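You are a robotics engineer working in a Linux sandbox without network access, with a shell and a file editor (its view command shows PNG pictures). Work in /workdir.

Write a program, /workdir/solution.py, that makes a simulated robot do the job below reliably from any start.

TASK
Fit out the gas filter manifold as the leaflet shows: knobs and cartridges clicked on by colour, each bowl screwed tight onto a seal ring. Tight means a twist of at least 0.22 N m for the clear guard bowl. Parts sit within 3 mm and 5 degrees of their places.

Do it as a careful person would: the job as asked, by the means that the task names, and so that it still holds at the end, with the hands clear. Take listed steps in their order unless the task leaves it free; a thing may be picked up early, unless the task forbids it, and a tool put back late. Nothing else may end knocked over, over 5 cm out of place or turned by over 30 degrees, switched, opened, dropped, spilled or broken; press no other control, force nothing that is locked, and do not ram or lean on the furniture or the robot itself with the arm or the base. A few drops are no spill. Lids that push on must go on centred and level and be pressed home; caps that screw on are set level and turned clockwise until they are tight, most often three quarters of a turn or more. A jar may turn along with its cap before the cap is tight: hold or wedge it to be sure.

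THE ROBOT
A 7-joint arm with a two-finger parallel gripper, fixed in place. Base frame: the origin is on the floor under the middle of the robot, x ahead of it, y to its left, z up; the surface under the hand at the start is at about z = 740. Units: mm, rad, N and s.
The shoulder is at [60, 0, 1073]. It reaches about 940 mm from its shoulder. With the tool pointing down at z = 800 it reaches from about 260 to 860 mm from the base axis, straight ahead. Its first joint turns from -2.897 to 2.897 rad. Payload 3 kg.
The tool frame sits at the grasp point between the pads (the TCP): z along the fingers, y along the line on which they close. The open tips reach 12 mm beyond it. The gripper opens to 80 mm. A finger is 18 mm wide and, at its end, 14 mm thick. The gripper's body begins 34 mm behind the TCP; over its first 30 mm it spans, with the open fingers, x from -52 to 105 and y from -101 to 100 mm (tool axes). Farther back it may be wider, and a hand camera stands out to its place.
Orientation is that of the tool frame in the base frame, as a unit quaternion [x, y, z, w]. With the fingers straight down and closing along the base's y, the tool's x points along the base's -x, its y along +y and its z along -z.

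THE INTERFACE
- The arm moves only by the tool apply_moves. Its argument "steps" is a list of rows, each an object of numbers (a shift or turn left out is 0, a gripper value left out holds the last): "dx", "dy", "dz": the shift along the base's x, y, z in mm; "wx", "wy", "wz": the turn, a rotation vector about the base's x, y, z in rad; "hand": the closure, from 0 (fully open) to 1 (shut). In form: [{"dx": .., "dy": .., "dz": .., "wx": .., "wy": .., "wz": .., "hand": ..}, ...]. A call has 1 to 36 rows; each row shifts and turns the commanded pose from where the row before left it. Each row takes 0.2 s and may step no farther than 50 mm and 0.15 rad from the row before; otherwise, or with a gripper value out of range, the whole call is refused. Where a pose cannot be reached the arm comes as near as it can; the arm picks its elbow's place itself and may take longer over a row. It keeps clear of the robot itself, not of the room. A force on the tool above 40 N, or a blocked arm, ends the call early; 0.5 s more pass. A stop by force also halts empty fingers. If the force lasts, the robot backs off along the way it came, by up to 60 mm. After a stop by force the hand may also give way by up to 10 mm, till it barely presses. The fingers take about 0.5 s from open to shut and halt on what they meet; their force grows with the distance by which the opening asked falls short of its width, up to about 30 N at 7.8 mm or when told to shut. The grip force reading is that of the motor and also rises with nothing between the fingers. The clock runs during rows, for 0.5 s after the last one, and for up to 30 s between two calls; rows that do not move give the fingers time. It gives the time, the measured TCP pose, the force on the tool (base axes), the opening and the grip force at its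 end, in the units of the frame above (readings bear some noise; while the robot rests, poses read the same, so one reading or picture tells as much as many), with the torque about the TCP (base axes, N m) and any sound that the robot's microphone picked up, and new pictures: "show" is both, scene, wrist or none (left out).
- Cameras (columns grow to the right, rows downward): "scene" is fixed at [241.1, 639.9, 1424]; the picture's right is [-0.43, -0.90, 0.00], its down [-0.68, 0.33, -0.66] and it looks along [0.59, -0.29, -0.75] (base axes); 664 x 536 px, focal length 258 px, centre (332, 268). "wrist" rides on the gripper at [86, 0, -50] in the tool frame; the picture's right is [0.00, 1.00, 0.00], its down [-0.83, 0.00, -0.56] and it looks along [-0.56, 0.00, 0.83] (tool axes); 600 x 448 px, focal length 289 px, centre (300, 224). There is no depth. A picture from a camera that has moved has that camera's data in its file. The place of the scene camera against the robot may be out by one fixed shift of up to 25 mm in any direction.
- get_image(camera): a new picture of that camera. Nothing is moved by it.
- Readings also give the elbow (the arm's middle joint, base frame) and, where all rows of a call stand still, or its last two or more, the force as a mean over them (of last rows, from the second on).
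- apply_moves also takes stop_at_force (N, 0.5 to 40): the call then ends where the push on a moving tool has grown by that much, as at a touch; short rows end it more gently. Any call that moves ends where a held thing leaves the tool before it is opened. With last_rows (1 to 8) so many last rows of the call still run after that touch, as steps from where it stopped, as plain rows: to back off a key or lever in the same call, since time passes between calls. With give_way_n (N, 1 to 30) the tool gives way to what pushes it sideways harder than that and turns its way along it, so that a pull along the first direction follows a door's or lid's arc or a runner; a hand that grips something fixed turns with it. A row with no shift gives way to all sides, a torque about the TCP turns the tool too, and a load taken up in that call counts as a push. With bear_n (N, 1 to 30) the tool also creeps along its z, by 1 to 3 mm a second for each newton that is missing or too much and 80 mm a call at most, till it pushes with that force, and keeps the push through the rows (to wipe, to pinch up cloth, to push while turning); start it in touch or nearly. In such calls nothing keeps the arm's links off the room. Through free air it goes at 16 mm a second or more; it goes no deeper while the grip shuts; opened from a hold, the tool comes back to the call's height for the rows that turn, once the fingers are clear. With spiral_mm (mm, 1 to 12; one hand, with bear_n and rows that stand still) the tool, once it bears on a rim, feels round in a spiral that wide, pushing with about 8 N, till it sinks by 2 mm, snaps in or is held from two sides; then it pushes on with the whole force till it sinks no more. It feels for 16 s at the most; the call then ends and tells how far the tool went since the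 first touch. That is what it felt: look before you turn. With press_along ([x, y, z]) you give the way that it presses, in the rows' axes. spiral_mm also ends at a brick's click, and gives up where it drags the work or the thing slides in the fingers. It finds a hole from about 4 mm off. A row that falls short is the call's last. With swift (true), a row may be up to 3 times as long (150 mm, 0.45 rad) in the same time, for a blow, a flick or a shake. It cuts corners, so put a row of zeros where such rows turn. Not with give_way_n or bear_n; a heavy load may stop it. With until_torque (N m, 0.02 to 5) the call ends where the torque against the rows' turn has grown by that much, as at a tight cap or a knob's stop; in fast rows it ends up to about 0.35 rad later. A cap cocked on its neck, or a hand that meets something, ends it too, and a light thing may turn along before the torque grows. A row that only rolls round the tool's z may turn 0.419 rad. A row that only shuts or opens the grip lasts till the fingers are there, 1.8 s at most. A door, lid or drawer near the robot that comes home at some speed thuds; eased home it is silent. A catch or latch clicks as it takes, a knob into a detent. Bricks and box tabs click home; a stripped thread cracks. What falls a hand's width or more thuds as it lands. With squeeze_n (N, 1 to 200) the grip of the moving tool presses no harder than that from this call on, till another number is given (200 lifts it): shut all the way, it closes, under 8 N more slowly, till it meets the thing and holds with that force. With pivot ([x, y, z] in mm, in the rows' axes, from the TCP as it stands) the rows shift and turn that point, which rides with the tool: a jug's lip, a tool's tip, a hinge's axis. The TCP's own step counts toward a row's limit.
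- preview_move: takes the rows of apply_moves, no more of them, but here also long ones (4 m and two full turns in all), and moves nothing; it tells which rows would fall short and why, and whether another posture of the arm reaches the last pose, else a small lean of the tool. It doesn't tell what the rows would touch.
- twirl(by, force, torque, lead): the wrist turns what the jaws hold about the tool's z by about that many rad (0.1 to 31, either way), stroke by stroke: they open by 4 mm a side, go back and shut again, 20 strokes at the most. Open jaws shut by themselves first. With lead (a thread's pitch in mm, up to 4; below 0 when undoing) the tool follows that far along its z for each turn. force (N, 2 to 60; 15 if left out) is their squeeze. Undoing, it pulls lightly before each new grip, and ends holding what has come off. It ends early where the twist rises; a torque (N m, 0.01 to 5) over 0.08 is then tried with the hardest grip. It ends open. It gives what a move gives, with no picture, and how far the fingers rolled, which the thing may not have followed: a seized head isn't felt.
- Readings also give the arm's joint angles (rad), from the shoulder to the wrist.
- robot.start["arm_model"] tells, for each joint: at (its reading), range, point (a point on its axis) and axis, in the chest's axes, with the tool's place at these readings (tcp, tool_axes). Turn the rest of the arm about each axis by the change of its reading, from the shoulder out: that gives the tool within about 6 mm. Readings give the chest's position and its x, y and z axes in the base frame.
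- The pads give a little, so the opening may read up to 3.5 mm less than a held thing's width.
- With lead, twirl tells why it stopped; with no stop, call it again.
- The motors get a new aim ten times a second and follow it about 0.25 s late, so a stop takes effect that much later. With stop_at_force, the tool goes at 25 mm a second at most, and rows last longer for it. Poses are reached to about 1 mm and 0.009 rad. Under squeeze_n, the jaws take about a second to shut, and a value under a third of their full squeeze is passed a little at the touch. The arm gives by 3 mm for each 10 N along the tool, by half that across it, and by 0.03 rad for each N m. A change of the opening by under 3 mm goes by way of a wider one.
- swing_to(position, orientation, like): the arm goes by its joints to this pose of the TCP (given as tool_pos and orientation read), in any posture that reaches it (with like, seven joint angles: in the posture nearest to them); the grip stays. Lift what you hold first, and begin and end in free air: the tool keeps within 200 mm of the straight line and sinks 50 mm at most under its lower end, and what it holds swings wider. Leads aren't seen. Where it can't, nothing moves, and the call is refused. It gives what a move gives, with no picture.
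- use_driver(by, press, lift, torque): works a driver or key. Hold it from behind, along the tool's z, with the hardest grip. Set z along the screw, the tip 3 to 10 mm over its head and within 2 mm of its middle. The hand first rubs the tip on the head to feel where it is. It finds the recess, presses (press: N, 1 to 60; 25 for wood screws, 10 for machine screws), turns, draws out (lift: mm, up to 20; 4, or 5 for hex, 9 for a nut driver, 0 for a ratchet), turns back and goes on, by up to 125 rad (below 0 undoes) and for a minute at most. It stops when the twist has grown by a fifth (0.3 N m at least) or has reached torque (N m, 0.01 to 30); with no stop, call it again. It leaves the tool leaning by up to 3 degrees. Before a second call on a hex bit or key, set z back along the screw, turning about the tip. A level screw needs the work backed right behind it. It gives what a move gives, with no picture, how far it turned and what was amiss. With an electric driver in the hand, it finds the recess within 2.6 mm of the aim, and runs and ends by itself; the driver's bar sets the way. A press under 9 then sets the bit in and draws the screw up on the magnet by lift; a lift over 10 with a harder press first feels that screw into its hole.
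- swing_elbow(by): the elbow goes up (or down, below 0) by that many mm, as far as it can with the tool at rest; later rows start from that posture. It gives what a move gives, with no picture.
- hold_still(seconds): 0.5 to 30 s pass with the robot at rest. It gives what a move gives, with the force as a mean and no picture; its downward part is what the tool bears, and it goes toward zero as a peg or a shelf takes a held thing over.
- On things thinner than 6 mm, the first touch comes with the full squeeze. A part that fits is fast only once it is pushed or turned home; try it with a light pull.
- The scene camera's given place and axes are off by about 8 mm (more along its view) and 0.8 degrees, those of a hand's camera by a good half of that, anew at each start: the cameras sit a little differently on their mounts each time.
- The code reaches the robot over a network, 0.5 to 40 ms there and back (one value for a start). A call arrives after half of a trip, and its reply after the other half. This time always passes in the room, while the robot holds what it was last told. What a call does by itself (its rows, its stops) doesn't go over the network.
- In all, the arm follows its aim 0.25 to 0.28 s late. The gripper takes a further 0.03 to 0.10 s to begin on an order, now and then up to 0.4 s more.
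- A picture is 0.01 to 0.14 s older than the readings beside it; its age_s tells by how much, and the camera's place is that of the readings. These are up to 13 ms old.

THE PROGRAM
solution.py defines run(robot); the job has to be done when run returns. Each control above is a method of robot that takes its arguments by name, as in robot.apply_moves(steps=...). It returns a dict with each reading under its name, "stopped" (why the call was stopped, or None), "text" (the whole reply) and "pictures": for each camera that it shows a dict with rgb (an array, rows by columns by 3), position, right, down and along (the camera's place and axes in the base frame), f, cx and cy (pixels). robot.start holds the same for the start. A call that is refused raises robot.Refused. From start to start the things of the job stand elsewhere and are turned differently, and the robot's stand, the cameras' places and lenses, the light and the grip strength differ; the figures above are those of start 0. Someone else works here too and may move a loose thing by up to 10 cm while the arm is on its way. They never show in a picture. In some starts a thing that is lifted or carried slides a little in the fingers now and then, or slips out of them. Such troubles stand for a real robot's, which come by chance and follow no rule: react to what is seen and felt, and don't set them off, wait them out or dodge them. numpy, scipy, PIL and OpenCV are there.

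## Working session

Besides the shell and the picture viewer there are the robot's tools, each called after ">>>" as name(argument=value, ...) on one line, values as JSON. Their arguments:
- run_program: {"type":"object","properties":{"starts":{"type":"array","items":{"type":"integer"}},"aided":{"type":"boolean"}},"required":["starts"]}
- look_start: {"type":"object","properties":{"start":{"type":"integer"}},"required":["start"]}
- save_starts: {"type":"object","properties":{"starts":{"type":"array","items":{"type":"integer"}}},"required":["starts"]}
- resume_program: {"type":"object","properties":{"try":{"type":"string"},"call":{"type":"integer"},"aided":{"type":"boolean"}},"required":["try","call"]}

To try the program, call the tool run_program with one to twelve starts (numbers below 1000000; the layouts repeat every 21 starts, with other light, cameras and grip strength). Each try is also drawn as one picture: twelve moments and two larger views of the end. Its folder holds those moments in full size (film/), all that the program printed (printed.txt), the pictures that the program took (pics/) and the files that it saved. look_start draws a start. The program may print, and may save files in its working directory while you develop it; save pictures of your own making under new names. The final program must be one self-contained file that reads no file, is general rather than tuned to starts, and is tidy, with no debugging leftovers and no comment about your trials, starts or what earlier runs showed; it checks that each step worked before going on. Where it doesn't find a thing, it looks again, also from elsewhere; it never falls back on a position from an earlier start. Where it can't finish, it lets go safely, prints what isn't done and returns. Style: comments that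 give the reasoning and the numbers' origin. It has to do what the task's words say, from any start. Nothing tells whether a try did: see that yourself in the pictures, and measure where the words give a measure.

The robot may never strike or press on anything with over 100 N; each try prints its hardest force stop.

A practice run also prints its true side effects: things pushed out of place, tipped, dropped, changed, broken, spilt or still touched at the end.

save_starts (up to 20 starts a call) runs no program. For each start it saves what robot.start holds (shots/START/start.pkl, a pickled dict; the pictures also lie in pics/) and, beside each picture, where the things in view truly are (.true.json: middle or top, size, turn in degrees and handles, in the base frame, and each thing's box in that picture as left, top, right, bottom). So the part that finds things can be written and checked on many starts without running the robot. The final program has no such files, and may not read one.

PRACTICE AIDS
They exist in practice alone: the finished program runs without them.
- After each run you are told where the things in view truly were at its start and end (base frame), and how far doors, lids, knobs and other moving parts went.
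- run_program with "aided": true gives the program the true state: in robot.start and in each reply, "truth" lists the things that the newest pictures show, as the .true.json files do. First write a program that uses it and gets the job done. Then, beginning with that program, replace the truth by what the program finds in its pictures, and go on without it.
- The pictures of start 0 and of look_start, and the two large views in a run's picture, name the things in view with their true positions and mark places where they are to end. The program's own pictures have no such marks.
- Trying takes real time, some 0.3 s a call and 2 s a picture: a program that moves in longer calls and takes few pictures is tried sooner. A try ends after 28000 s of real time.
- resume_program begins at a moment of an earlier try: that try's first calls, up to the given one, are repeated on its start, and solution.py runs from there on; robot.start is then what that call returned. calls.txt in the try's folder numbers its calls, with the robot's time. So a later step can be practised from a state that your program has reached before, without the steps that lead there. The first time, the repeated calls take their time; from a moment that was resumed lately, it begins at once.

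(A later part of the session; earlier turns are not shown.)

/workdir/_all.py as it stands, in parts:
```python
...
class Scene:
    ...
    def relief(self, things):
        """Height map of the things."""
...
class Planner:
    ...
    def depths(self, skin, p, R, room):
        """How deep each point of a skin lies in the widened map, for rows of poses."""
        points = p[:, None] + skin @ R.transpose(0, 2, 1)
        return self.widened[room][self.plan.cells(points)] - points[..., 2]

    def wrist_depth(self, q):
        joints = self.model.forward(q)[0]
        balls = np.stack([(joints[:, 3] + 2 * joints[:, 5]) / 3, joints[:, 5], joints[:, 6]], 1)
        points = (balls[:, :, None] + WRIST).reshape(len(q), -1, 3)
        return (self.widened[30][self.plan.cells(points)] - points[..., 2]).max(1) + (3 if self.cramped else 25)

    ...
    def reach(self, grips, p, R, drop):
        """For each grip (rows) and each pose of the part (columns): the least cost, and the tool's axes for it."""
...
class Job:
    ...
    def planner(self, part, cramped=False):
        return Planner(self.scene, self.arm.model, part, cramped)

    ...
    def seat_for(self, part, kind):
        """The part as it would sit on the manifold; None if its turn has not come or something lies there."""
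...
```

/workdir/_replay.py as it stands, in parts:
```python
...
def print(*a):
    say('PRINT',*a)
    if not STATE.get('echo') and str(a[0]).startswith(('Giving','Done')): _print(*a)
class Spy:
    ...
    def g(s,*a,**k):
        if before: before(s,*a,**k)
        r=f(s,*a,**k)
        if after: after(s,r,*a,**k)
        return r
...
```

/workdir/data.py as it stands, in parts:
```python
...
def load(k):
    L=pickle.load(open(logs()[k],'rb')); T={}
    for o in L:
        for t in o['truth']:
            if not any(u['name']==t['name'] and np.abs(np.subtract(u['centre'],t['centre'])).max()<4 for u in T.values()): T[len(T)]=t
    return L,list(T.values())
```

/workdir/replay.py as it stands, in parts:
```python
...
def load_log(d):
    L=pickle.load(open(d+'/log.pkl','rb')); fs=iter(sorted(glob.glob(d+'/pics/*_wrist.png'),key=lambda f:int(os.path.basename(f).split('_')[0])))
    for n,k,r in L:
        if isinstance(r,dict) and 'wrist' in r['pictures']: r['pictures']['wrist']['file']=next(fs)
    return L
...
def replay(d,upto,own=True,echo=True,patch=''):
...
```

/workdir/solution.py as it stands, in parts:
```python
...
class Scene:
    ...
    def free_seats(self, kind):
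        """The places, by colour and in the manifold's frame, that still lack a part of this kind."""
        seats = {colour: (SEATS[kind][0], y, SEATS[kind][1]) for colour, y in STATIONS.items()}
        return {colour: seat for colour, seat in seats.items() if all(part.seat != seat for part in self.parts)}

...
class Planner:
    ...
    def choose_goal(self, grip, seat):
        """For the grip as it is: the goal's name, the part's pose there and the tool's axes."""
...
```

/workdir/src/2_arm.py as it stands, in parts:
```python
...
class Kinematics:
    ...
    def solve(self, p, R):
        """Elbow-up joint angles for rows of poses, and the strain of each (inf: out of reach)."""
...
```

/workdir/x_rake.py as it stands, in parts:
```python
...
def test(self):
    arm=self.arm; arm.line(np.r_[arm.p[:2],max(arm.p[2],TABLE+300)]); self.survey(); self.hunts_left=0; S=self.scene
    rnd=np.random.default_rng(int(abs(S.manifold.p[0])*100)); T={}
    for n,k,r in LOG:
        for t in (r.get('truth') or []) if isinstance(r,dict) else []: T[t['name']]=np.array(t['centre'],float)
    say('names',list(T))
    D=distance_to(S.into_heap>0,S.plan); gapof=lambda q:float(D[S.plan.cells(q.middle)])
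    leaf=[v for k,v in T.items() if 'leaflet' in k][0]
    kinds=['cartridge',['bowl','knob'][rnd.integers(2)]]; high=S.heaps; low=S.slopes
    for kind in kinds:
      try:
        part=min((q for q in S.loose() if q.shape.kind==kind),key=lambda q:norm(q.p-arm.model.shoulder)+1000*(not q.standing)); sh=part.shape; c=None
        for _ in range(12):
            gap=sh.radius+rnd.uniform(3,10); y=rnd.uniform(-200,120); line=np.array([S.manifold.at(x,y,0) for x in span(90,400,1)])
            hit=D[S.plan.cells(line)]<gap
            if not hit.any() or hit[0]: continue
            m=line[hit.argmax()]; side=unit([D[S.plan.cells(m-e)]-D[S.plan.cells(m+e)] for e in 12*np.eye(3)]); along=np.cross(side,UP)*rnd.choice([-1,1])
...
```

```bash
cd /workdir; cat > t_042.py <<'E'
from replay import *
import replay as RP
d='runs/042_start182'
L=pickle.load(open(d+'/log.pkl','rb'))
n=sum(1 for _,_,r in L if isinstance(r,dict) and 'wrist' in r['pictures']); print(n,len(glob.glob(d+'/pics/*_wrist.png')), L[0][2]['pictures'].keys())
import time;t=time.time()
ns=replay(d,171,echo=False)
print('\n'.join(ns['NOTES'][-6:]),time.time()-t)
j=ns['JOB'];S=j.scene
np.set_printoptions(precision=1,suppress=True,linewidth=200)
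for q in S.parts: print(q,q.seat,ns['mf'](j,q.middle),q.standing,q.misses)
seat=j.seat_for(j.part,'cartridge'); print('seat',seat and seat.p)
im=np.uint8(np.clip(S.heaps-ns['TABLE'],0,255)); im=np.dstack([im,np.uint8(S.bare*80),np.uint8(np.clip((S.relief([S.manifold,*S.boards,*S.parts])-ns['TABLE'])*3,0,255))])
Image.fromarray(im[::-1,::-1]).save('/tmp/h042.png')
E
timeout 500 python3 t_042.py
```

```text
119 119 dict_keys(['wrist'])
[ 158    922] PICK blue cartridge [125.0, -198.0, 47.0] slant 0 skew 0.00 [0.0, 0.0, 82.0] [0.0, 0.0, 3.0] R699 out0.0 sd0.0 roll-0.1
[ 163    928]   like blue cartridge 0.71
[ 163    928]   flip cartridge 1 home 0.71 short 0.57
[ 166    933]   like blue cartridge 0.77
[ 171    941]  gripped w 24.90 grip [0.5, 0.0, 85.5]
[ 171    941] GOAL stand [125.0, -197.0, 47.0] 0 20.618407249450684
green cartridge (25.0, -88.0, 38.0) [ 25. -88.  85.] True 0
orange cartridge (25.0, 0.0, 38.0) [25.  0. 85.] True 0
green knob (-36.0, -88.0, 32.0) [-36. -88.  40.] True 0
orange knob (-36.0, 0.0, 32.0) [-36.  -0.  40.] True 0
blue knob (-36.0, 88.0, 32.0) [-36.  88.  40.] True 0
ring (25.0, -88.0, 26.0) [ 25. -88.  28.] True 0
ring (25.0, 0.0, 26.0) [25.  0. 28.] True 0
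ring (25.0, 88.0, 26.0) [25. 88. 28.] True 0
bowl None [-153.   86.   59.] True 0
bowl None [ 84. 409.  59.] True 0
bowl None [ 63. 287.  59.] True 0
blue cartridge None [ 124. -199.   47.] True 0
seat [343.8 553.  778. ]
```

View /tmp/h042.png

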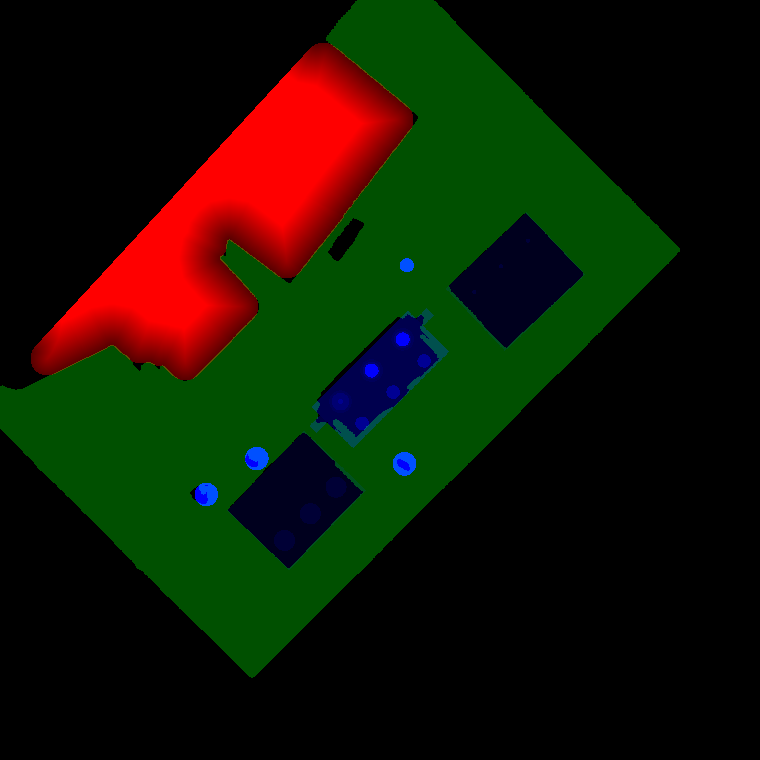

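```bash
cd /workdir; cat >> t_042.py <<'E'
P=j.planner(j.part); g=j.grip
print(g.p,g.R,g.opening)
print(P.reach([g],seat.p[None],seat.R[None],3))
SP=ns['SPINS']; R=(seat.R@SP)@g.R.T; p=seat.p-R@g.p
skin=ns['hand_skin'](g.opening)
print('sunk',P.depths(skin,p,R,2).max(1))
q,st=P.model.solve(p,R); print('strain',st); print('hover',P.model.solve(p+110*ns['UP'],R)[1]); print('wrist',P.wrist_depth(q))
print(P.model.shoulder, L[0][2].keys())
print(L[0][2].get('arm_model'))
print(L[0][2]['joint angles'])
E
timeout 500 python3 t_042.py | tail -22; cat src/2_arm.py
```

```text
blue knob (-36.0, 88.0, 32.0) [-36.  88.  40.] True 0
ring (25.0, -88.0, 26.0) [ 25. -88.  28.] True 0
ring (25.0, 0.0, 26.0) [25.  0. 28.] True 0
ring (25.0, 88.0, 26.0) [25. 88. 28.] True 0
bowl None [-153.   86.   59.] True 0
bowl None [ 84. 409.  59.] True 0
bowl None [ 63. 287.  59.] True 0
blue cartridge None [ 124. -199.   47.] True 0
seat [343.8 553.  778. ]
[ 0.5  0.  85.5] [[-1. -0. -0.]
 [-0.  1. -0.]
 [ 0.  0. -1.]] 39
(array([[0.]]), array([[[[-0.5, -0.9,  0. ],
         [-0.9,  0.5,  0. ],
         [-0. , -0. , -1. ]]]]))
sunk [-20.5 -20.4 -36.4 -81.2 -73.2 -31.2 -31.2 -31.2 -73.2 -81.2 -20.4 -20.4 -20.5 -20.5 -36.6 -81.2 -73.2 -73.2 -73.2 -81.2 -73.2 -81.2 -20.6 -20.5]
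strain [0.  0.  0.  0.  0.  0.  0.  0.  0.  0.  0.  0.  0.  0.  0.5 inf inf inf 0.8 0.  0.  0.  0.  0. ]
hover [0.  0.  0.  0.  0.  0.  0.  0.  0.  0.  0.  0.  0.  0.  0.5 inf inf inf 0.8 0.  0.  0.  0.  0. ]
wrist [-54. -54. -54. -54. -54. -54. -54. -54. -54. -54. -54. -54. -54. -54. -54. -54. -54. -54. -54. -54. -54. -54. -54. -54.]
[  60.    -0.1 1073. ] dict_keys(['stopped', 'text', 't', 'tool_pos', 'orientation', 'contact_force', 'mean force', 'ft_torque', 'gripper_width', 'gripper_force', 'joint angles', 'elbow', "joints allow a turn about the tool's z of", 'chest position', 'chest axes', 'pictures', 'arm_model'])
{'at': [-0.00384, -0.1789, -0.0178, 2.51031, -0.00436, 0.81001, -0.0185], 'range': [[-2.86234, 2.86234], [-1.72788, 1.72788], [-2.86234, 2.86234], [0.10472, 3.03687], [-2.86234, 2.86234], [-0.57596, 3.12414], [-3.64774, 2.07694]], 'point': [[60.0, 0.0, 0.0], [60.0, 0.0, 0.0], [3.8, 0.2, 311.0], [85.0, -1.6, 325.6], [419.9, -8.1, 120.7], [419.9, -8.1, 120.7], [507.9, -9.7, 13.7]], 'axis': [[0.0, 0.0, 1.0], [0.0039, 1.0, 0.0], [-0.1779, 0.0007, 0.9841], [0.0215, 0.9998, 0.0032], [0.7243, -0.0134, -0.6894], [0.0185, 0.9998, 0.0], [0.0001, 0.0, -1.0]], 'slides': [False, False, False, False, False, False, False], 'tcp': [507.9, -9.7, -86.3], 'tool_axes': [[-1.0, 0.0, -0.0001], [0.0, 1.0, 0.0], [0.0001, 0.0, -1.0]]}
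[0.695, 0.887, 0.044, 1.072, -0.033, 1.482, 0.019]
# ---------------------------------------------------------------------------
# The arm
# ---------------------------------------------------------------------------

class Kinematics:
    """The arm's own model, for judging many tool poses without moving."""

    def __init__(self, start):
        model = start["arm_model"]
        origin, axes = np.array(start["chest position"]), np.array(start["chest axes"])
        self.zero = np.array(model["at"])
        self.low, self.high = np.array(model["range"]).T
        self.points = origin + np.array(model["point"]) @ axes
        self.axes = unit(np.array(model["axis"]) @ axes)
        self.tcp = origin + np.array(model["tcp"]) @ axes
        self.tool = (np.array(model["tool_axes"]) @ axes).T
        self.shoulder = self.points[0]

    def forward(self, q):
        """Joint points, joint axes, TCP and tool axes for rows of joint angles."""
        R, t = np.tile(np.eye(3), (len(q), 1, 1)), np.zeros((len(q), 3))
        points, axes = [], []
        for point, axis, angle in zip(self.points, self.axes, (q - self.zero).T):
            points.append(R @ point + t)
            axes.append(R @ axis)
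            R = R @ turn(np.outer(angle, axis))
            t = points[-1] - R @ point
        return np.stack(points, 1), np.stack(axes, 1), R @ self.tcp + t, R @ self.tool

    def polar(self, p, R, last_joint=None):
        """A pose as (bearing, radius, height, lean x, lean y, roll) about the shoulder.

        Paths that are straight in these keep the arm's shape and never wind the last joint past
        its ends; the roll is unwrapped about that joint's angle, or else the middle of its range.
        """
        offset = p - self.shoulder
        bearing = np.arctan2(offset[..., 1], offset[..., 0])
        local = yawed(-bearing) @ R
        lean = swing(-UP, local[..., 2])
        level = turn(-lean) @ local
        middle = -(self.low[6] + self.high[6]) / 2 if last_joint is None else -last_joint
        roll = np.arctan2(-level[..., 0, 1], level[..., 1, 1])
        roll = (roll - middle + np.pi) % (2 * np.pi) - np.pi + middle
        return np.stack([bearing, norm(offset[..., :2]), p[..., 2], lean[..., 0], lean[..., 1], roll], -1)

    def pose(self, polar):
        bearing, radius, height, lean_x, lean_y, roll = np.moveaxis(polar, -1, 0)
        p = np.stack([self.shoulder[0] + radius * np.cos(bearing),
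                      self.shoulder[1] + radius * np.sin(bearing), height], -1)
        lean = turn(np.stack([lean_x, lean_y, 0 * roll], -1))
        return p, yawed(bearing) @ lean @ yawed(roll) @ DOWN

    def solve(self, p, R):
        """Elbow-up joint angles for rows of poses, and the strain of each (inf: out of reach)."""
        polar = self.polar(p, R)
        q = np.tile([0, 0.4, 0, 2.0, 0, 0.8, 0], (len(p), 1))
        q[:, 0], q[:, 6] = polar[:, 0], -polar[:, 5]
        for _ in range(30):
            points, axes, tcp, tool = self.forward(q)
            # 300 mm weigh as much as one radian, about the length of a link.
            miss = np.c_[(p - tcp) / 300, rotvec(R @ tool.transpose(0, 2, 1))]
            J = np.concatenate([np.cross(axes, tcp[:, None] - points) / 300, axes], 2)
            inverse = J @ np.linalg.inv(J.transpose(0, 2, 1) @ J + 1e-3 * np.eye(6))
            relax = -q * [0, 0, 0.3, 0, 0.1, 0, 0]  # spare freedom keeps the arm in one plane
            rest = miss - np.einsum("nji,nj->ni", J, relax)
            step = relax + np.einsum("nji,ni->nj", inverse, rest)
            q = q + step / np.maximum(1, np.abs(step).max(1) / 0.35)[:, None]
            q[:, 3] = np.maximum(q[:, 3], 0.6)  # the elbow is straight at 0.47
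            q = np.clip(q, self.low + 0.12, self.high - 0.12)
        room = np.minimum(q - self.low, self.high - q).min(1)
        # With joint 6 near zero the hand lines up with the forearm, and joint 5 may flip.
        strain = (ramp(q[:, 5], 0.4, -0.1) + ramp(q[:, 3], 1.0, 0.6)
                  + ramp(np.abs(q[:, 4]), 0.9, 1.7) + ramp(room, 0.45, 0.12))
        reached = (norm(miss) < 0.006) & (q[:, 5] > -0.15) & (np.abs(q[:, 4]) < 1.8)
        return q, np.where(reached, strain, np.inf)


class Arm:
    """Sends moves, and keeps track of the commanded and the measured pose."""

    def __init__(self, robot):
        self.robot = robot
        self.model = Kinematics(robot.start)
        self.note(robot.start)
        self.take_aim()

    def note(self, reply):
        self.reply = reply
        self.p = np.array(reply["tool_pos"], float)
        self.R = Rotation.from_quat(reply["orientation"]).as_matrix()
        self.width = reply["gripper_width"]
        self.force = np.array(reply.get("mean force", reply["contact_force"]), float)
        self.heard = str(reply.get("heard", ""))
        return reply

    @property
    def tips(self):
        """Height of the fingers' lowest point."""
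        return min((self.p + grid(*zip(*box)) @ self.R.T)[:, 2].min() for box in finger_boxes(self.width))

    @property
    def polar(self):
        """The commanded pose, with the roll wound as it really is: a twirl may leave it at its very end."""
        return self.model.polar(self.aim_p, self.aim_R, self.reply["joint angles"][6])

    def take_aim(self):
        """After a stop the robot commands the pose that it measures."""
        self.aim_p, self.aim_R = self.p.copy(), self.R.copy()

    def rows(self, poses):
        p, R, rows = self.aim_p, self.aim_R, []
        for next_p, next_R in poses:
            values = np.r_[next_p - p, rotvec(next_R @ R.T)]
            rows.append(dict(zip(("dx", "dy", "dz", "wx", "wy", "wz"), map(float, values))))
            p, R = next_p, next_R
        return rows

    def follow(self, poses, **options):
        """Runs through the poses, a row each. Returns why it stopped early, or None."""
        heard = ""
        for first in range(0, len(poses), 36):
            piece = poses[first:first + 36]
            self.note(self.robot.apply_moves(steps=self.rows(piece), **options))
            self.heard = heard = heard + self.heard
            stopped = self.reply["stopped"] or self.reply.get("out of reach, approached as far as the arm can")
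            if stopped:
                self.take_aim()
                return stopped
            self.aim_p, self.aim_R = piece[-1]
        return None

    def line(self, p, R=None, step=30.0, rest=0, **options):
        """Straight to a pose in rows of at most step mm, then so many rows at rest."""
        R = self.aim_R if R is None else R
        shift, twist = p - self.aim_p, rotvec(R @ self.aim_R.T)
        count = int(max(1, np.ceil(norm(shift) / step), np.ceil(norm(twist) / min(0.12, step / 100))))
        poses = [(self.aim_p + shift * s, turn(twist * s) @ self.aim_R) for s in np.arange(1, count + 1) / count]
        return self.follow(poses + poses[-1:] * rest, **options)

    def shift(self, by, **options):
        return self.line(self.aim_p + by, **options)

    def align(self, R):
        if norm(rotvec(R @ self.aim_R.T)) > 0.01:
            self.line(self.aim_p, R)

    def settle(self, target, within, point=np.zeros(3)):
        """Joint friction leaves the tool up to 3 mm off: aims beside a target till a point of the tool is on it.

        The 0.01 rad that it leaves in the axes stay; turning by so little only shakes the joints.
        """
        for _ in range(6):
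            miss = target - self.p - self.R @ point
            if norm(miss * [1, 1, 0.4]) < within or self.shift(0.8 * miss, step=3, rest=1, stop_at_force=8):
                return

    def jaws(self, opening):
        self.note(self.robot.apply_moves(steps=[{"hand": float(np.clip(1 - opening / 80, 0, 1))}]))
        if self.reply["stopped"]:
            self.take_aim()

    def twirl(self, by, **options):
        """Turns what the jaws hold along a thread. Returns how far, and why it stopped."""
        self.note(self.robot.twirl(by=float(by), **options))
        self.take_aim()
        return abs(self.reply.get("fingers rolled", 0)), self.reply["stopped"] or ""

    def sweep(self, path, step=40.0):
        """Straight up to a path in polar form and along it. Returns False, unmoved, if it is out of reach."""
        p, R = self.model.pose(path)
        cost = np.maximum(norm(np.diff(p, axis=0)) / step, norm(rotvec(R[1:] @ R[:-1].transpose(0, 2, 1))) / 0.13)
        done = np.r_[0, np.cumsum(cost + 1e-6)]
        rows = np.stack([np.interp(span(0, done[-1], 1), done, column) for column in path.T], 1)
        poses = list(zip(*self.model.pose(rows)))
        stride = int(np.ceil(len(poses) / 35))
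        if "would fall short" in self.robot.preview_move(steps=self.rows(poses[:-1:stride] + poses[-1:])):
            return False
        stopped = (norm(poses[0][0] - self.aim_p) > 2 and self.line(*poses[0], step)) or self.follow(poses[1:])
        if stopped:
            raise Trouble(f"the arm was stopped on its way ({stopped})")
        # The robot's own choice of elbow drifts sideways over many moves, till poses fall out of reach.
        if abs(self.reply["joint angles"][2] - self.model.solve(self.p[None], self.R[None])[0][0, 2]) > 0.4:
            self.shift(40 * UP)
            self.swing_to(self.aim_p, self.aim_R)
            self.line(*poses[-1])
        return True

    def unwind(self):
        """Out of an awkward posture into an easy one. A swing may sink 50 mm, so it starts well over the leaflet."""
        p, R = self.model.pose(np.array([self.polar[0], 450, TABLE + 380, 0, 0, 0]))
        if self.line(np.r_[self.aim_p[:2], p[2]]):  # a stretched arm gets up there only if it is drawn in
            self.line(np.r_[(2 * self.aim_p + p)[:2] / 3, p[2]])
        self.swing_to(p, R)

    def swing_to(self, p, R):
        """By the joints into the elbow-up posture; only for free air."""
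        q, _ = self.model.solve(p[None], R[None])
        try:
            self.note(self.robot.swing_to(position=p.tolist(), like=q[0].tolist(),
                                          orientation=Rotation.from_matrix(R).as_quat().tolist()))
        except self.robot.Refused as refusal:
            raise Trouble(f"the arm cannot get there ({refusal})")
        self.take_aim()
```

```bash
cd /workdir; cat >> t_042.py <<'E'
print(P.choose_goal(g,seat)[0])
print([ (k,S.free_seats(k)) for k in ns['SEATS']])
E
timeout 500 python3 t_042.py | tail -2; grep -n -A3 "def angle_between" src/1_base.py; diff runs/042_start182/solution.py <(cat src/[0-9]*.py dev_spy.py)
```

```text
stand
[('knob', {}), ('ring', {}), ('cartridge', {'blue': (25.0, 88.0, 38.0)}), ('bowl', {'green': (25.0, -88.0, 30.0), 'orange': (25.0, 0.0, 30.0), 'blue': (25.0, 88.0, 30.0)})]
46:def angle_between(a, b):
47-    return np.arctan2(norm(np.cross(a, b)), np.sum(a * b, -1))
48-
49-
1928,1978d1927
< 
< 
< # ---- dev: lays parts at the leaflet or the tub, then lets the program get them back ----
< MODE={'goal':None}
< _goals=Planner.goals
< def goals(s,grips,seat):
<     if MODE['goal'] is None: yield from _goals(s,grips,None); return
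<     p,R=MODE['goal']; cost,tool=s.reach(grips,p,R,3); yield 'lay',p,R,cost,tool
< Planner.goals=goals
< wrap(Planner,'choose_stroke',after=lambda s,r,o:say('STROKE',s.part,*(['none'] if not r else ['behind',float(-(r[0]-s.part.middle)@unit(r[2])),'z',float(r[0][2]-TABLE),'lean',float(angle_between(r[1][:,2],-UP)),'len',float(norm(r[2]))])))
< def test(self):
<     arm=self.arm; arm.line(np.r_[arm.p[:2],max(arm.p[2],TABLE+300)]); self.survey(); self.hunts_left=0; S=self.scene
<     rnd=np.random.default_rng(int(abs(S.manifold.p[0])*100)); T={}
<     for n,k,r in LOG:
<         for t in (r.get('truth') or []) if isinstance(r,dict) else []: T[t['name']]=np.array(t['centre'],float)
<     say('names',list(T))
<     D=distance_to(S.into_heap>0,S.plan); gapof=lambda q:float(D[S.plan.cells(q.middle)])
<     leaf=[v for k,v in T.items() if 'leaflet' in k][0]
<     kinds=['cartridge',['bowl','knob'][rnd.integers(2)]]; high=S.heaps; low=S.slopes
<     for kind in kinds:
<       try:
<         part=min((q for q in S.loose() if q.shape.kind==kind),key=lambda q:norm(q.p-arm.model.shoulder)+1000*(not q.standing)); sh=part.shape; c=None
<         for _ in range(12):
<             gap=sh.radius+rnd.uniform(3,10); y=rnd.uniform(-200,120); line=np.array([S.manifold.at(x,y,0) for x in span(90,400,1)])
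<             hit=D[S.plan.cells(line)]<gap
<             if not hit.any() or hit[0]: continue
<             m=line[hit.argmax()]; side=unit([D[S.plan.cells(m-e)]-D[S.plan.cells(m+e)] for e in 12*np.eye(3)]); along=np.cross(side,UP)*rnd.choice([-1,1])
<             if abs(D[S.plan.cells(m+100*along)]-gap)>8: continue
<             S.heaps=high
<             if not self.planner(Thing(sh,m+sh.radius*UP+(kind!='knob')*15*along,frame_along(along)),True).choose_stroke(20): continue
<             S.heaps=low; MODE['goal']=(m[None],np.eye(3)[None]); c=self.planner(part).choose_grip(None)
<             if c: break
<         if not c: say('CANNOT LAY',part); MODE['goal']=None; S.heaps=high; continue
<         self.pick(part,*c); self.put(None); MODE['goal']=None; S.heaps=high
<         if kind!='knob':
<             arm.jaws(0); arm.shift(-55*along,step=5,stop_at_force=4) or arm.shift(-36*UP,step=5,stop_at_force=4) or arm.shift(75*along,step=4,stop_at_force=4); arm.shift(60*UP,rest=8)
<         self.strokes_left=6; say('TEST',part,'gap wanted',float(gap)); self.find_again(part)
<         for n in range(5):
<             part=S.parts[-1]
<             if part.shape.kind!=kind or self.missing(): say('LOST'); break
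<             say('GAP',part,gapof(part),'axis',float(part.axis@side),*truth_of(part))
<             c=self.planner(part).choose_grip(None) or self.planner(part,True).choose_grip(None)
<             if (not c or c[0].skew>.5) and self.rake(part): self.find_again(part); continue
<             if c: self.pick(part,*c); self.put(None); say('RECOVERED',part,'strokes',n)
<             else: say('STUCK')
<             break
<       except (Trouble,self.robot.Refused) as trouble:
<         print(f"Trying again: {trouble}."); MODE['goal']=None; S.heaps=high
<         if 'was not where' in str(trouble) and len(kinds)<3: kinds.append(kind)
<         if self.part: self.give_up()
< _jr=Job.run; Job.run=lambda s: test(s) if "truth" in s.robot.start else _jr(s)
```

```bash
cd /workdir; ./build.sh; python3 t_tidy.py; awk 'length>120' solution.py | wc -l; wc -l solution.py; cat src/1_base.py src/3_view.py
```

```text
521 [651.22 692.48 740.  ] [ 664.96  705.86 1063.23] 0.41
523 [651.16 693.02 740.  ] [664.86 705.06 998.83] 0.37
595 [651.2  692.22 740.  ] [ 664.85  705.49 1064.24] 0.41
664 [650.53 692.5  740.  ] [ 664.05  704.75 1063.21] 0.38
[663.74 533.17 752.65] [-0.81  0.59  0.02]
7 [0, 0, 0, 0, 0, 0, 0, 0, 90, 96, 107, 116, 121]
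47 [0, 0, 0, 0, 0, 0, 0, 0, 89, 93, 104, 110, 119]
88 [0, 0, 0, 0, 0, 0, 0, 0, 89, 93, 101, 110, 116]
{'gas filter leaflet': {'name': 'gas filter leaflet', 'centre': [885.0, 63.0, 873.0], 'size': [420.0, 193.0, 265.0], 'yaw': -100.0, 'tilt': 0, 'foot_top_z': [740.0, 1005.0], 'box': [196, 286, 485, 448]}}
0
1843 solution.py
"""Fits out the gas filter manifold in the leaflet's order: knobs, seal rings, cartridges, bowls.

The hand camera calibrates itself on the manifold and finds each part by its outline. A part that
stands goes straight to its seat; one that lies is first stood up on the table. Each step is checked
by sight, force or sound, and a part that is not where it should be is looked for again.

Units are mm, rad and N. A pose is a position p with a rotation matrix R, in the base frame.
"""

import cv2
import numpy as np
from scipy import ndimage
from scipy.linalg import block_diag
from scipy.spatial.transform import Rotation

UP = np.array([0.0, 0.0, 1.0])
DOWN = np.diag([-1.0, 1.0, -1.0])  # fingers down, hand camera on the robot's side
TABLE = 740.0                      # the table top, as the task gives it


class Trouble(Exception):
    """A step did not work; the caller looks again or gives the step up."""


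def norm(v):
    return np.linalg.norm(v, axis=-1)


def unit(v):
    v = np.asarray(v, float)
    return v / np.maximum(norm(v), 1e-9)[..., None]


def turn(rotvec):
    return Rotation.from_rotvec(rotvec).as_matrix()


def rotvec(matrix):
    return Rotation.from_matrix(matrix).as_rotvec()


def yawed(angle):
    return turn(np.multiply.outer(angle, UP))


def angle_between(a, b):
    return np.arctan2(norm(np.cross(a, b)), np.sum(a * b, -1))


def swing(a, b):
    """Rotation vector of the shortest turn from direction a to direction b."""
    return unit(np.cross(a, b)) * angle_between(a, b)[..., None]


def frame_along(axes):
    """Frames with these z axes and a level y axis."""
    y = yawed(np.arctan2(axes[..., 1], axes[..., 0]))[..., 1]
    return np.stack([np.cross(y, axes), y, axes], -1)


def ramp(x, low, high):
    return np.clip((x - low) / (high - low), 0, 1)


def grid(*axes):
    return np.stack(np.meshgrid(*axes, indexing="ij"), -1).reshape(-1, len(axes))


def span(low, high, step):
    """Even steps from low to high, both included, none longer than step."""
    return np.linspace(low, high, int(np.ceil((high - low) / step)) + 1)


# ---------------------------------------------------------------------------
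# Pictures of the hand camera
# ---------------------------------------------------------------------------

SHADES = ("green", "orange", "blue", "brass", "white", "black", "grey")
FULL = 40    # grey levels of a shade map that make one clear edge
TIPS = 12.3  # how far the fingers reach beyond the TCP


def finger_boxes(opening):
    """Low and high corners of the fingers in the tool frame; they thicken toward the palm."""
    inner = opening / 2
    boxes = [((-9.5, inner, -4), (9.5, inner + 14.5, TIPS)),
             ((-10.5, inner, -16), (10.5, inner + 22, -4)),
             ((-11, inner, -34), (11, inner + 28, -16))]
    return boxes + [((low[0], -high[1], low[2]), (high[0], -low[1], high[2])) for low, high in boxes]


def shade_maps(rgb):
    """How much each pixel looks like each of SHADES, and how much like the bare table."""
    level = np.log(cv2.GaussianBlur(rgb, (0, 0), 0.6) + 8)
    red, blue, light = level[..., 0] - level[..., 1], level[..., 2] - level[..., 1], level.mean(2)
    # The blue table is the reference for colour cast and exposure. Against white
    # it reads 0.18 less red and 0.125 more blue than green, in log units.
    table = (red > -0.4) & (red < -0.05) & (blue - red > 0.12) & (np.abs(blue - 0.13) < 0.15) & (light > 4.3)
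    if table.mean() > 0.03:
        red, blue = red - np.median(red[table]) - 0.18, blue - np.median(blue[table]) + 0.125
        light = light - np.median(light[table])
    else:
        light = light - np.median(light)
    green = ramp(-np.maximum(red, blue), 0.08, 0.35)
    orange = ramp(red, 0.25, 0.55)  # brass reads 0.22, the orange parts 0.6
    navy = ramp(blue, 0.25, 0.5)
    brass = ramp(-blue, 0.25, 0.7) * (1 - orange) * (1 - green)
    # In bright light the red of an orange face is cut off, and only its lack of blue still tells.
    orange = np.maximum(orange, ramp(rgb[..., 0], 235, 250) * ramp(-blue, 0.1, 0.3))
    plain = (1 - ramp(np.maximum(np.abs(red), np.abs(blue)), 0.28, 0.45)) * (1 - orange)
    grey = plain * ramp(blue - red, 0.24, 0.12)
    # Relative to the table, the boards read -0.25 in light and black plastic -0.6 or less.
    white = plain * (np.clip(light + 0.8, 0, 1.3) / 0.3 + 0.7 * grey)
    black = plain * (np.clip(0.2 - light, 0, 1.4) / 0.35 + 0.7 * grey)
    maps = np.stack([1.5 * green, 1.5 * orange, 1.5 * navy, 1.5 * brass, white, black, 1.2 * grey])
    bare = plain * ramp(blue - red, 0.15, 0.23) * (light > -0.8)
    return (maps * FULL).astype(np.uint8), (bare * 255).astype(np.uint8)


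class View:
    """One picture, with the camera's pose corrected by its mounting error."""

    def __init__(self, picture, arm, mount):
        self.rgb = np.array(picture["rgb"], np.uint8)
        self.maps, self.bare = shade_maps(self.rgb.astype(np.float32))
        self.f = picture["f"]
        self.centre = np.array([picture["cx"], picture["cy"]]) - 0.5  # pixel centres are whole numbers
        self.given_eye = np.array(picture["position"], float)
        self.given_axes = Rotation.from_matrix(np.array([picture[k] for k in ("right", "down", "along")]).T).as_matrix()
        self.in_front = [arm.p + grid(*zip(*box)) @ arm.R.T for box in finger_boxes(arm.width)]
        self.remount(mount)

    def remount(self, mount):
        """Places the camera, and masks what is in front. mount: its shift and rotation vector, in its own axes."""
        self.eye = self.given_eye + self.given_axes @ mount[:3]
        self.axes = self.given_axes @ turn(mount[3:])
        hidden = np.ones(self.bare.shape, np.uint8)
        hidden[1:-1, 1:-1] = 0
        for corners in self.in_front:
            cv2.fillConvexPoly(hidden, cv2.convexHull(np.int32(np.round(self.project(corners)))), 1)
        self.open = cv2.dilate(hidden, np.ones((5, 5), np.uint8)) == 0

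    def project(self, points):
        local = (points - self.eye) @ self.axes
        return self.f * local[..., :2] / np.maximum(local[..., 2:], 1e-3) + self.centre

    def pixels(self, points):
        """Row and column of each point; those outside land on the masked border."""
        rows, columns = self.open.shape
        column, row = np.moveaxis(np.clip(self.project(points) + 0.5, 0, [columns - 1, rows - 1]).astype(int), -1, 0)
        return row, column

    def sees(self, points):
        return self.open[self.pixels(points)]

    def black(self, points):
        """The boards read up to 2.5 edges on that map, black plastic 3.3 or more."""
        return self.maps[(SHADES.index("black"), *self.pixels(points))] > 2.8 * FULL

    def on_plane(self, image, plan, height):
        """The image laid onto a level plane, in the cells of a Plan."""
        camera = np.array([[self.f, 0, self.centre[0]], [0, self.f, self.centre[1]], [0, 0, 1]])
        corner = np.r_[plan.corner, height] - self.eye
        warp = camera @ self.axes.T @ np.c_[[0, plan.cell, 0], [plan.cell, 0, 0], corner]
        laid = cv2.warpPerspective(image, warp, (plan.size, plan.size), flags=cv2.INTER_LINEAR | cv2.WARP_INVERSE_MAP)
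        cells = np.arange(plan.size)
        laid[np.add.outer(cells * warp[2, 1], cells * warp[2, 0]) + warp[2, 2] < 1] = 0  # behind the camera
        return laid

    def contrast(self, points, normals, shades, reach):
        """How clearly each outline point parts its shade from the surroundings, and which are in sight."""
        inner = self.pixels(points - 2 * normals)  # no deeper, since some rims are 4 mm thin
        outer = self.pixels(points + reach * normals)
        step = self.maps[(shades, *inner)].astype(np.float32) - self.maps[(shades, *outer)] * normals.any(-1)
        return np.clip(step / FULL, -0.3, 1), self.open[inner] & self.open[outer]

    def edges(self, points, normals, shades, reach):
        """Offset in mm of the likeliest edge along each normal, its weight, and the pixels per mm."""
        steps = np.arange(-reach - 2, reach + 2.01, 0.5)
        middle = self.project(points)
        stride = self.project(points + normals) - middle
        scale = np.maximum(norm(stride), 1e-6)
        line = (middle[:, None] + (stride / scale[:, None])[:, None] * steps[:, None]).astype(np.float32)

        def read(image):
            return cv2.remap(image, line, None, cv2.INTER_LINEAR).astype(np.float32)

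        def slope(values):
            return ndimage.gaussian_filter1d(values, 1.4, axis=1, order=1, mode="nearest") * 2

        change = norm(slope(read(self.rgb)))
        shade = np.choose(shades[:, None], [read(layer) for layer in self.maps])
        fitting = ramp(-slope(shade), 0, 0.25 * FULL) + 0.05
        peak = (change >= np.roll(change, 1, 1)) & (change >= np.roll(change, -1, 1)) & (np.abs(steps) <= reach)
        merit = peak * np.sqrt(change) * fitting * np.exp(-(steps / reach) ** 2)
        best, each = merit.argmax(1).clip(1, len(steps) - 2), np.arange(len(points))
        before, at, after = (change[each, best + k] for k in (-1, 0, 1))
        offset = steps[best] + 0.25 * np.clip((after - before) / np.maximum(2 * at - before - after, 1e-6), -2, 2)
        in_sight = read(self.open.view(np.uint8))[each, best] > 0
        weight = in_sight * peak[each, best] * ramp(at, 2, 12) * np.minimum(fitting[each, best] * 2, 1)
        return offset / scale, weight, scale


class Plan:
    """A square grid over the table; rows run along x and columns along y."""

    def __init__(self, centre, reach, cell):
        self.cell, self.size = cell, int(2 * reach / cell)
        self.corner = centre[:2] - reach

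    def cells(self, points):
        index = np.clip((points[..., :2] - self.corner) / self.cell + 0.5, 0, self.size - 1).astype(int)
        return index[..., 0], index[..., 1]

    def points(self, cells):
        return self.corner + cells * self.cell

    def disc(self, radius):
        side = 2 * int(round(radius / self.cell)) + 1
        return cv2.getStructuringElement(cv2.MORPH_ELLIPSE, (side, side))
```

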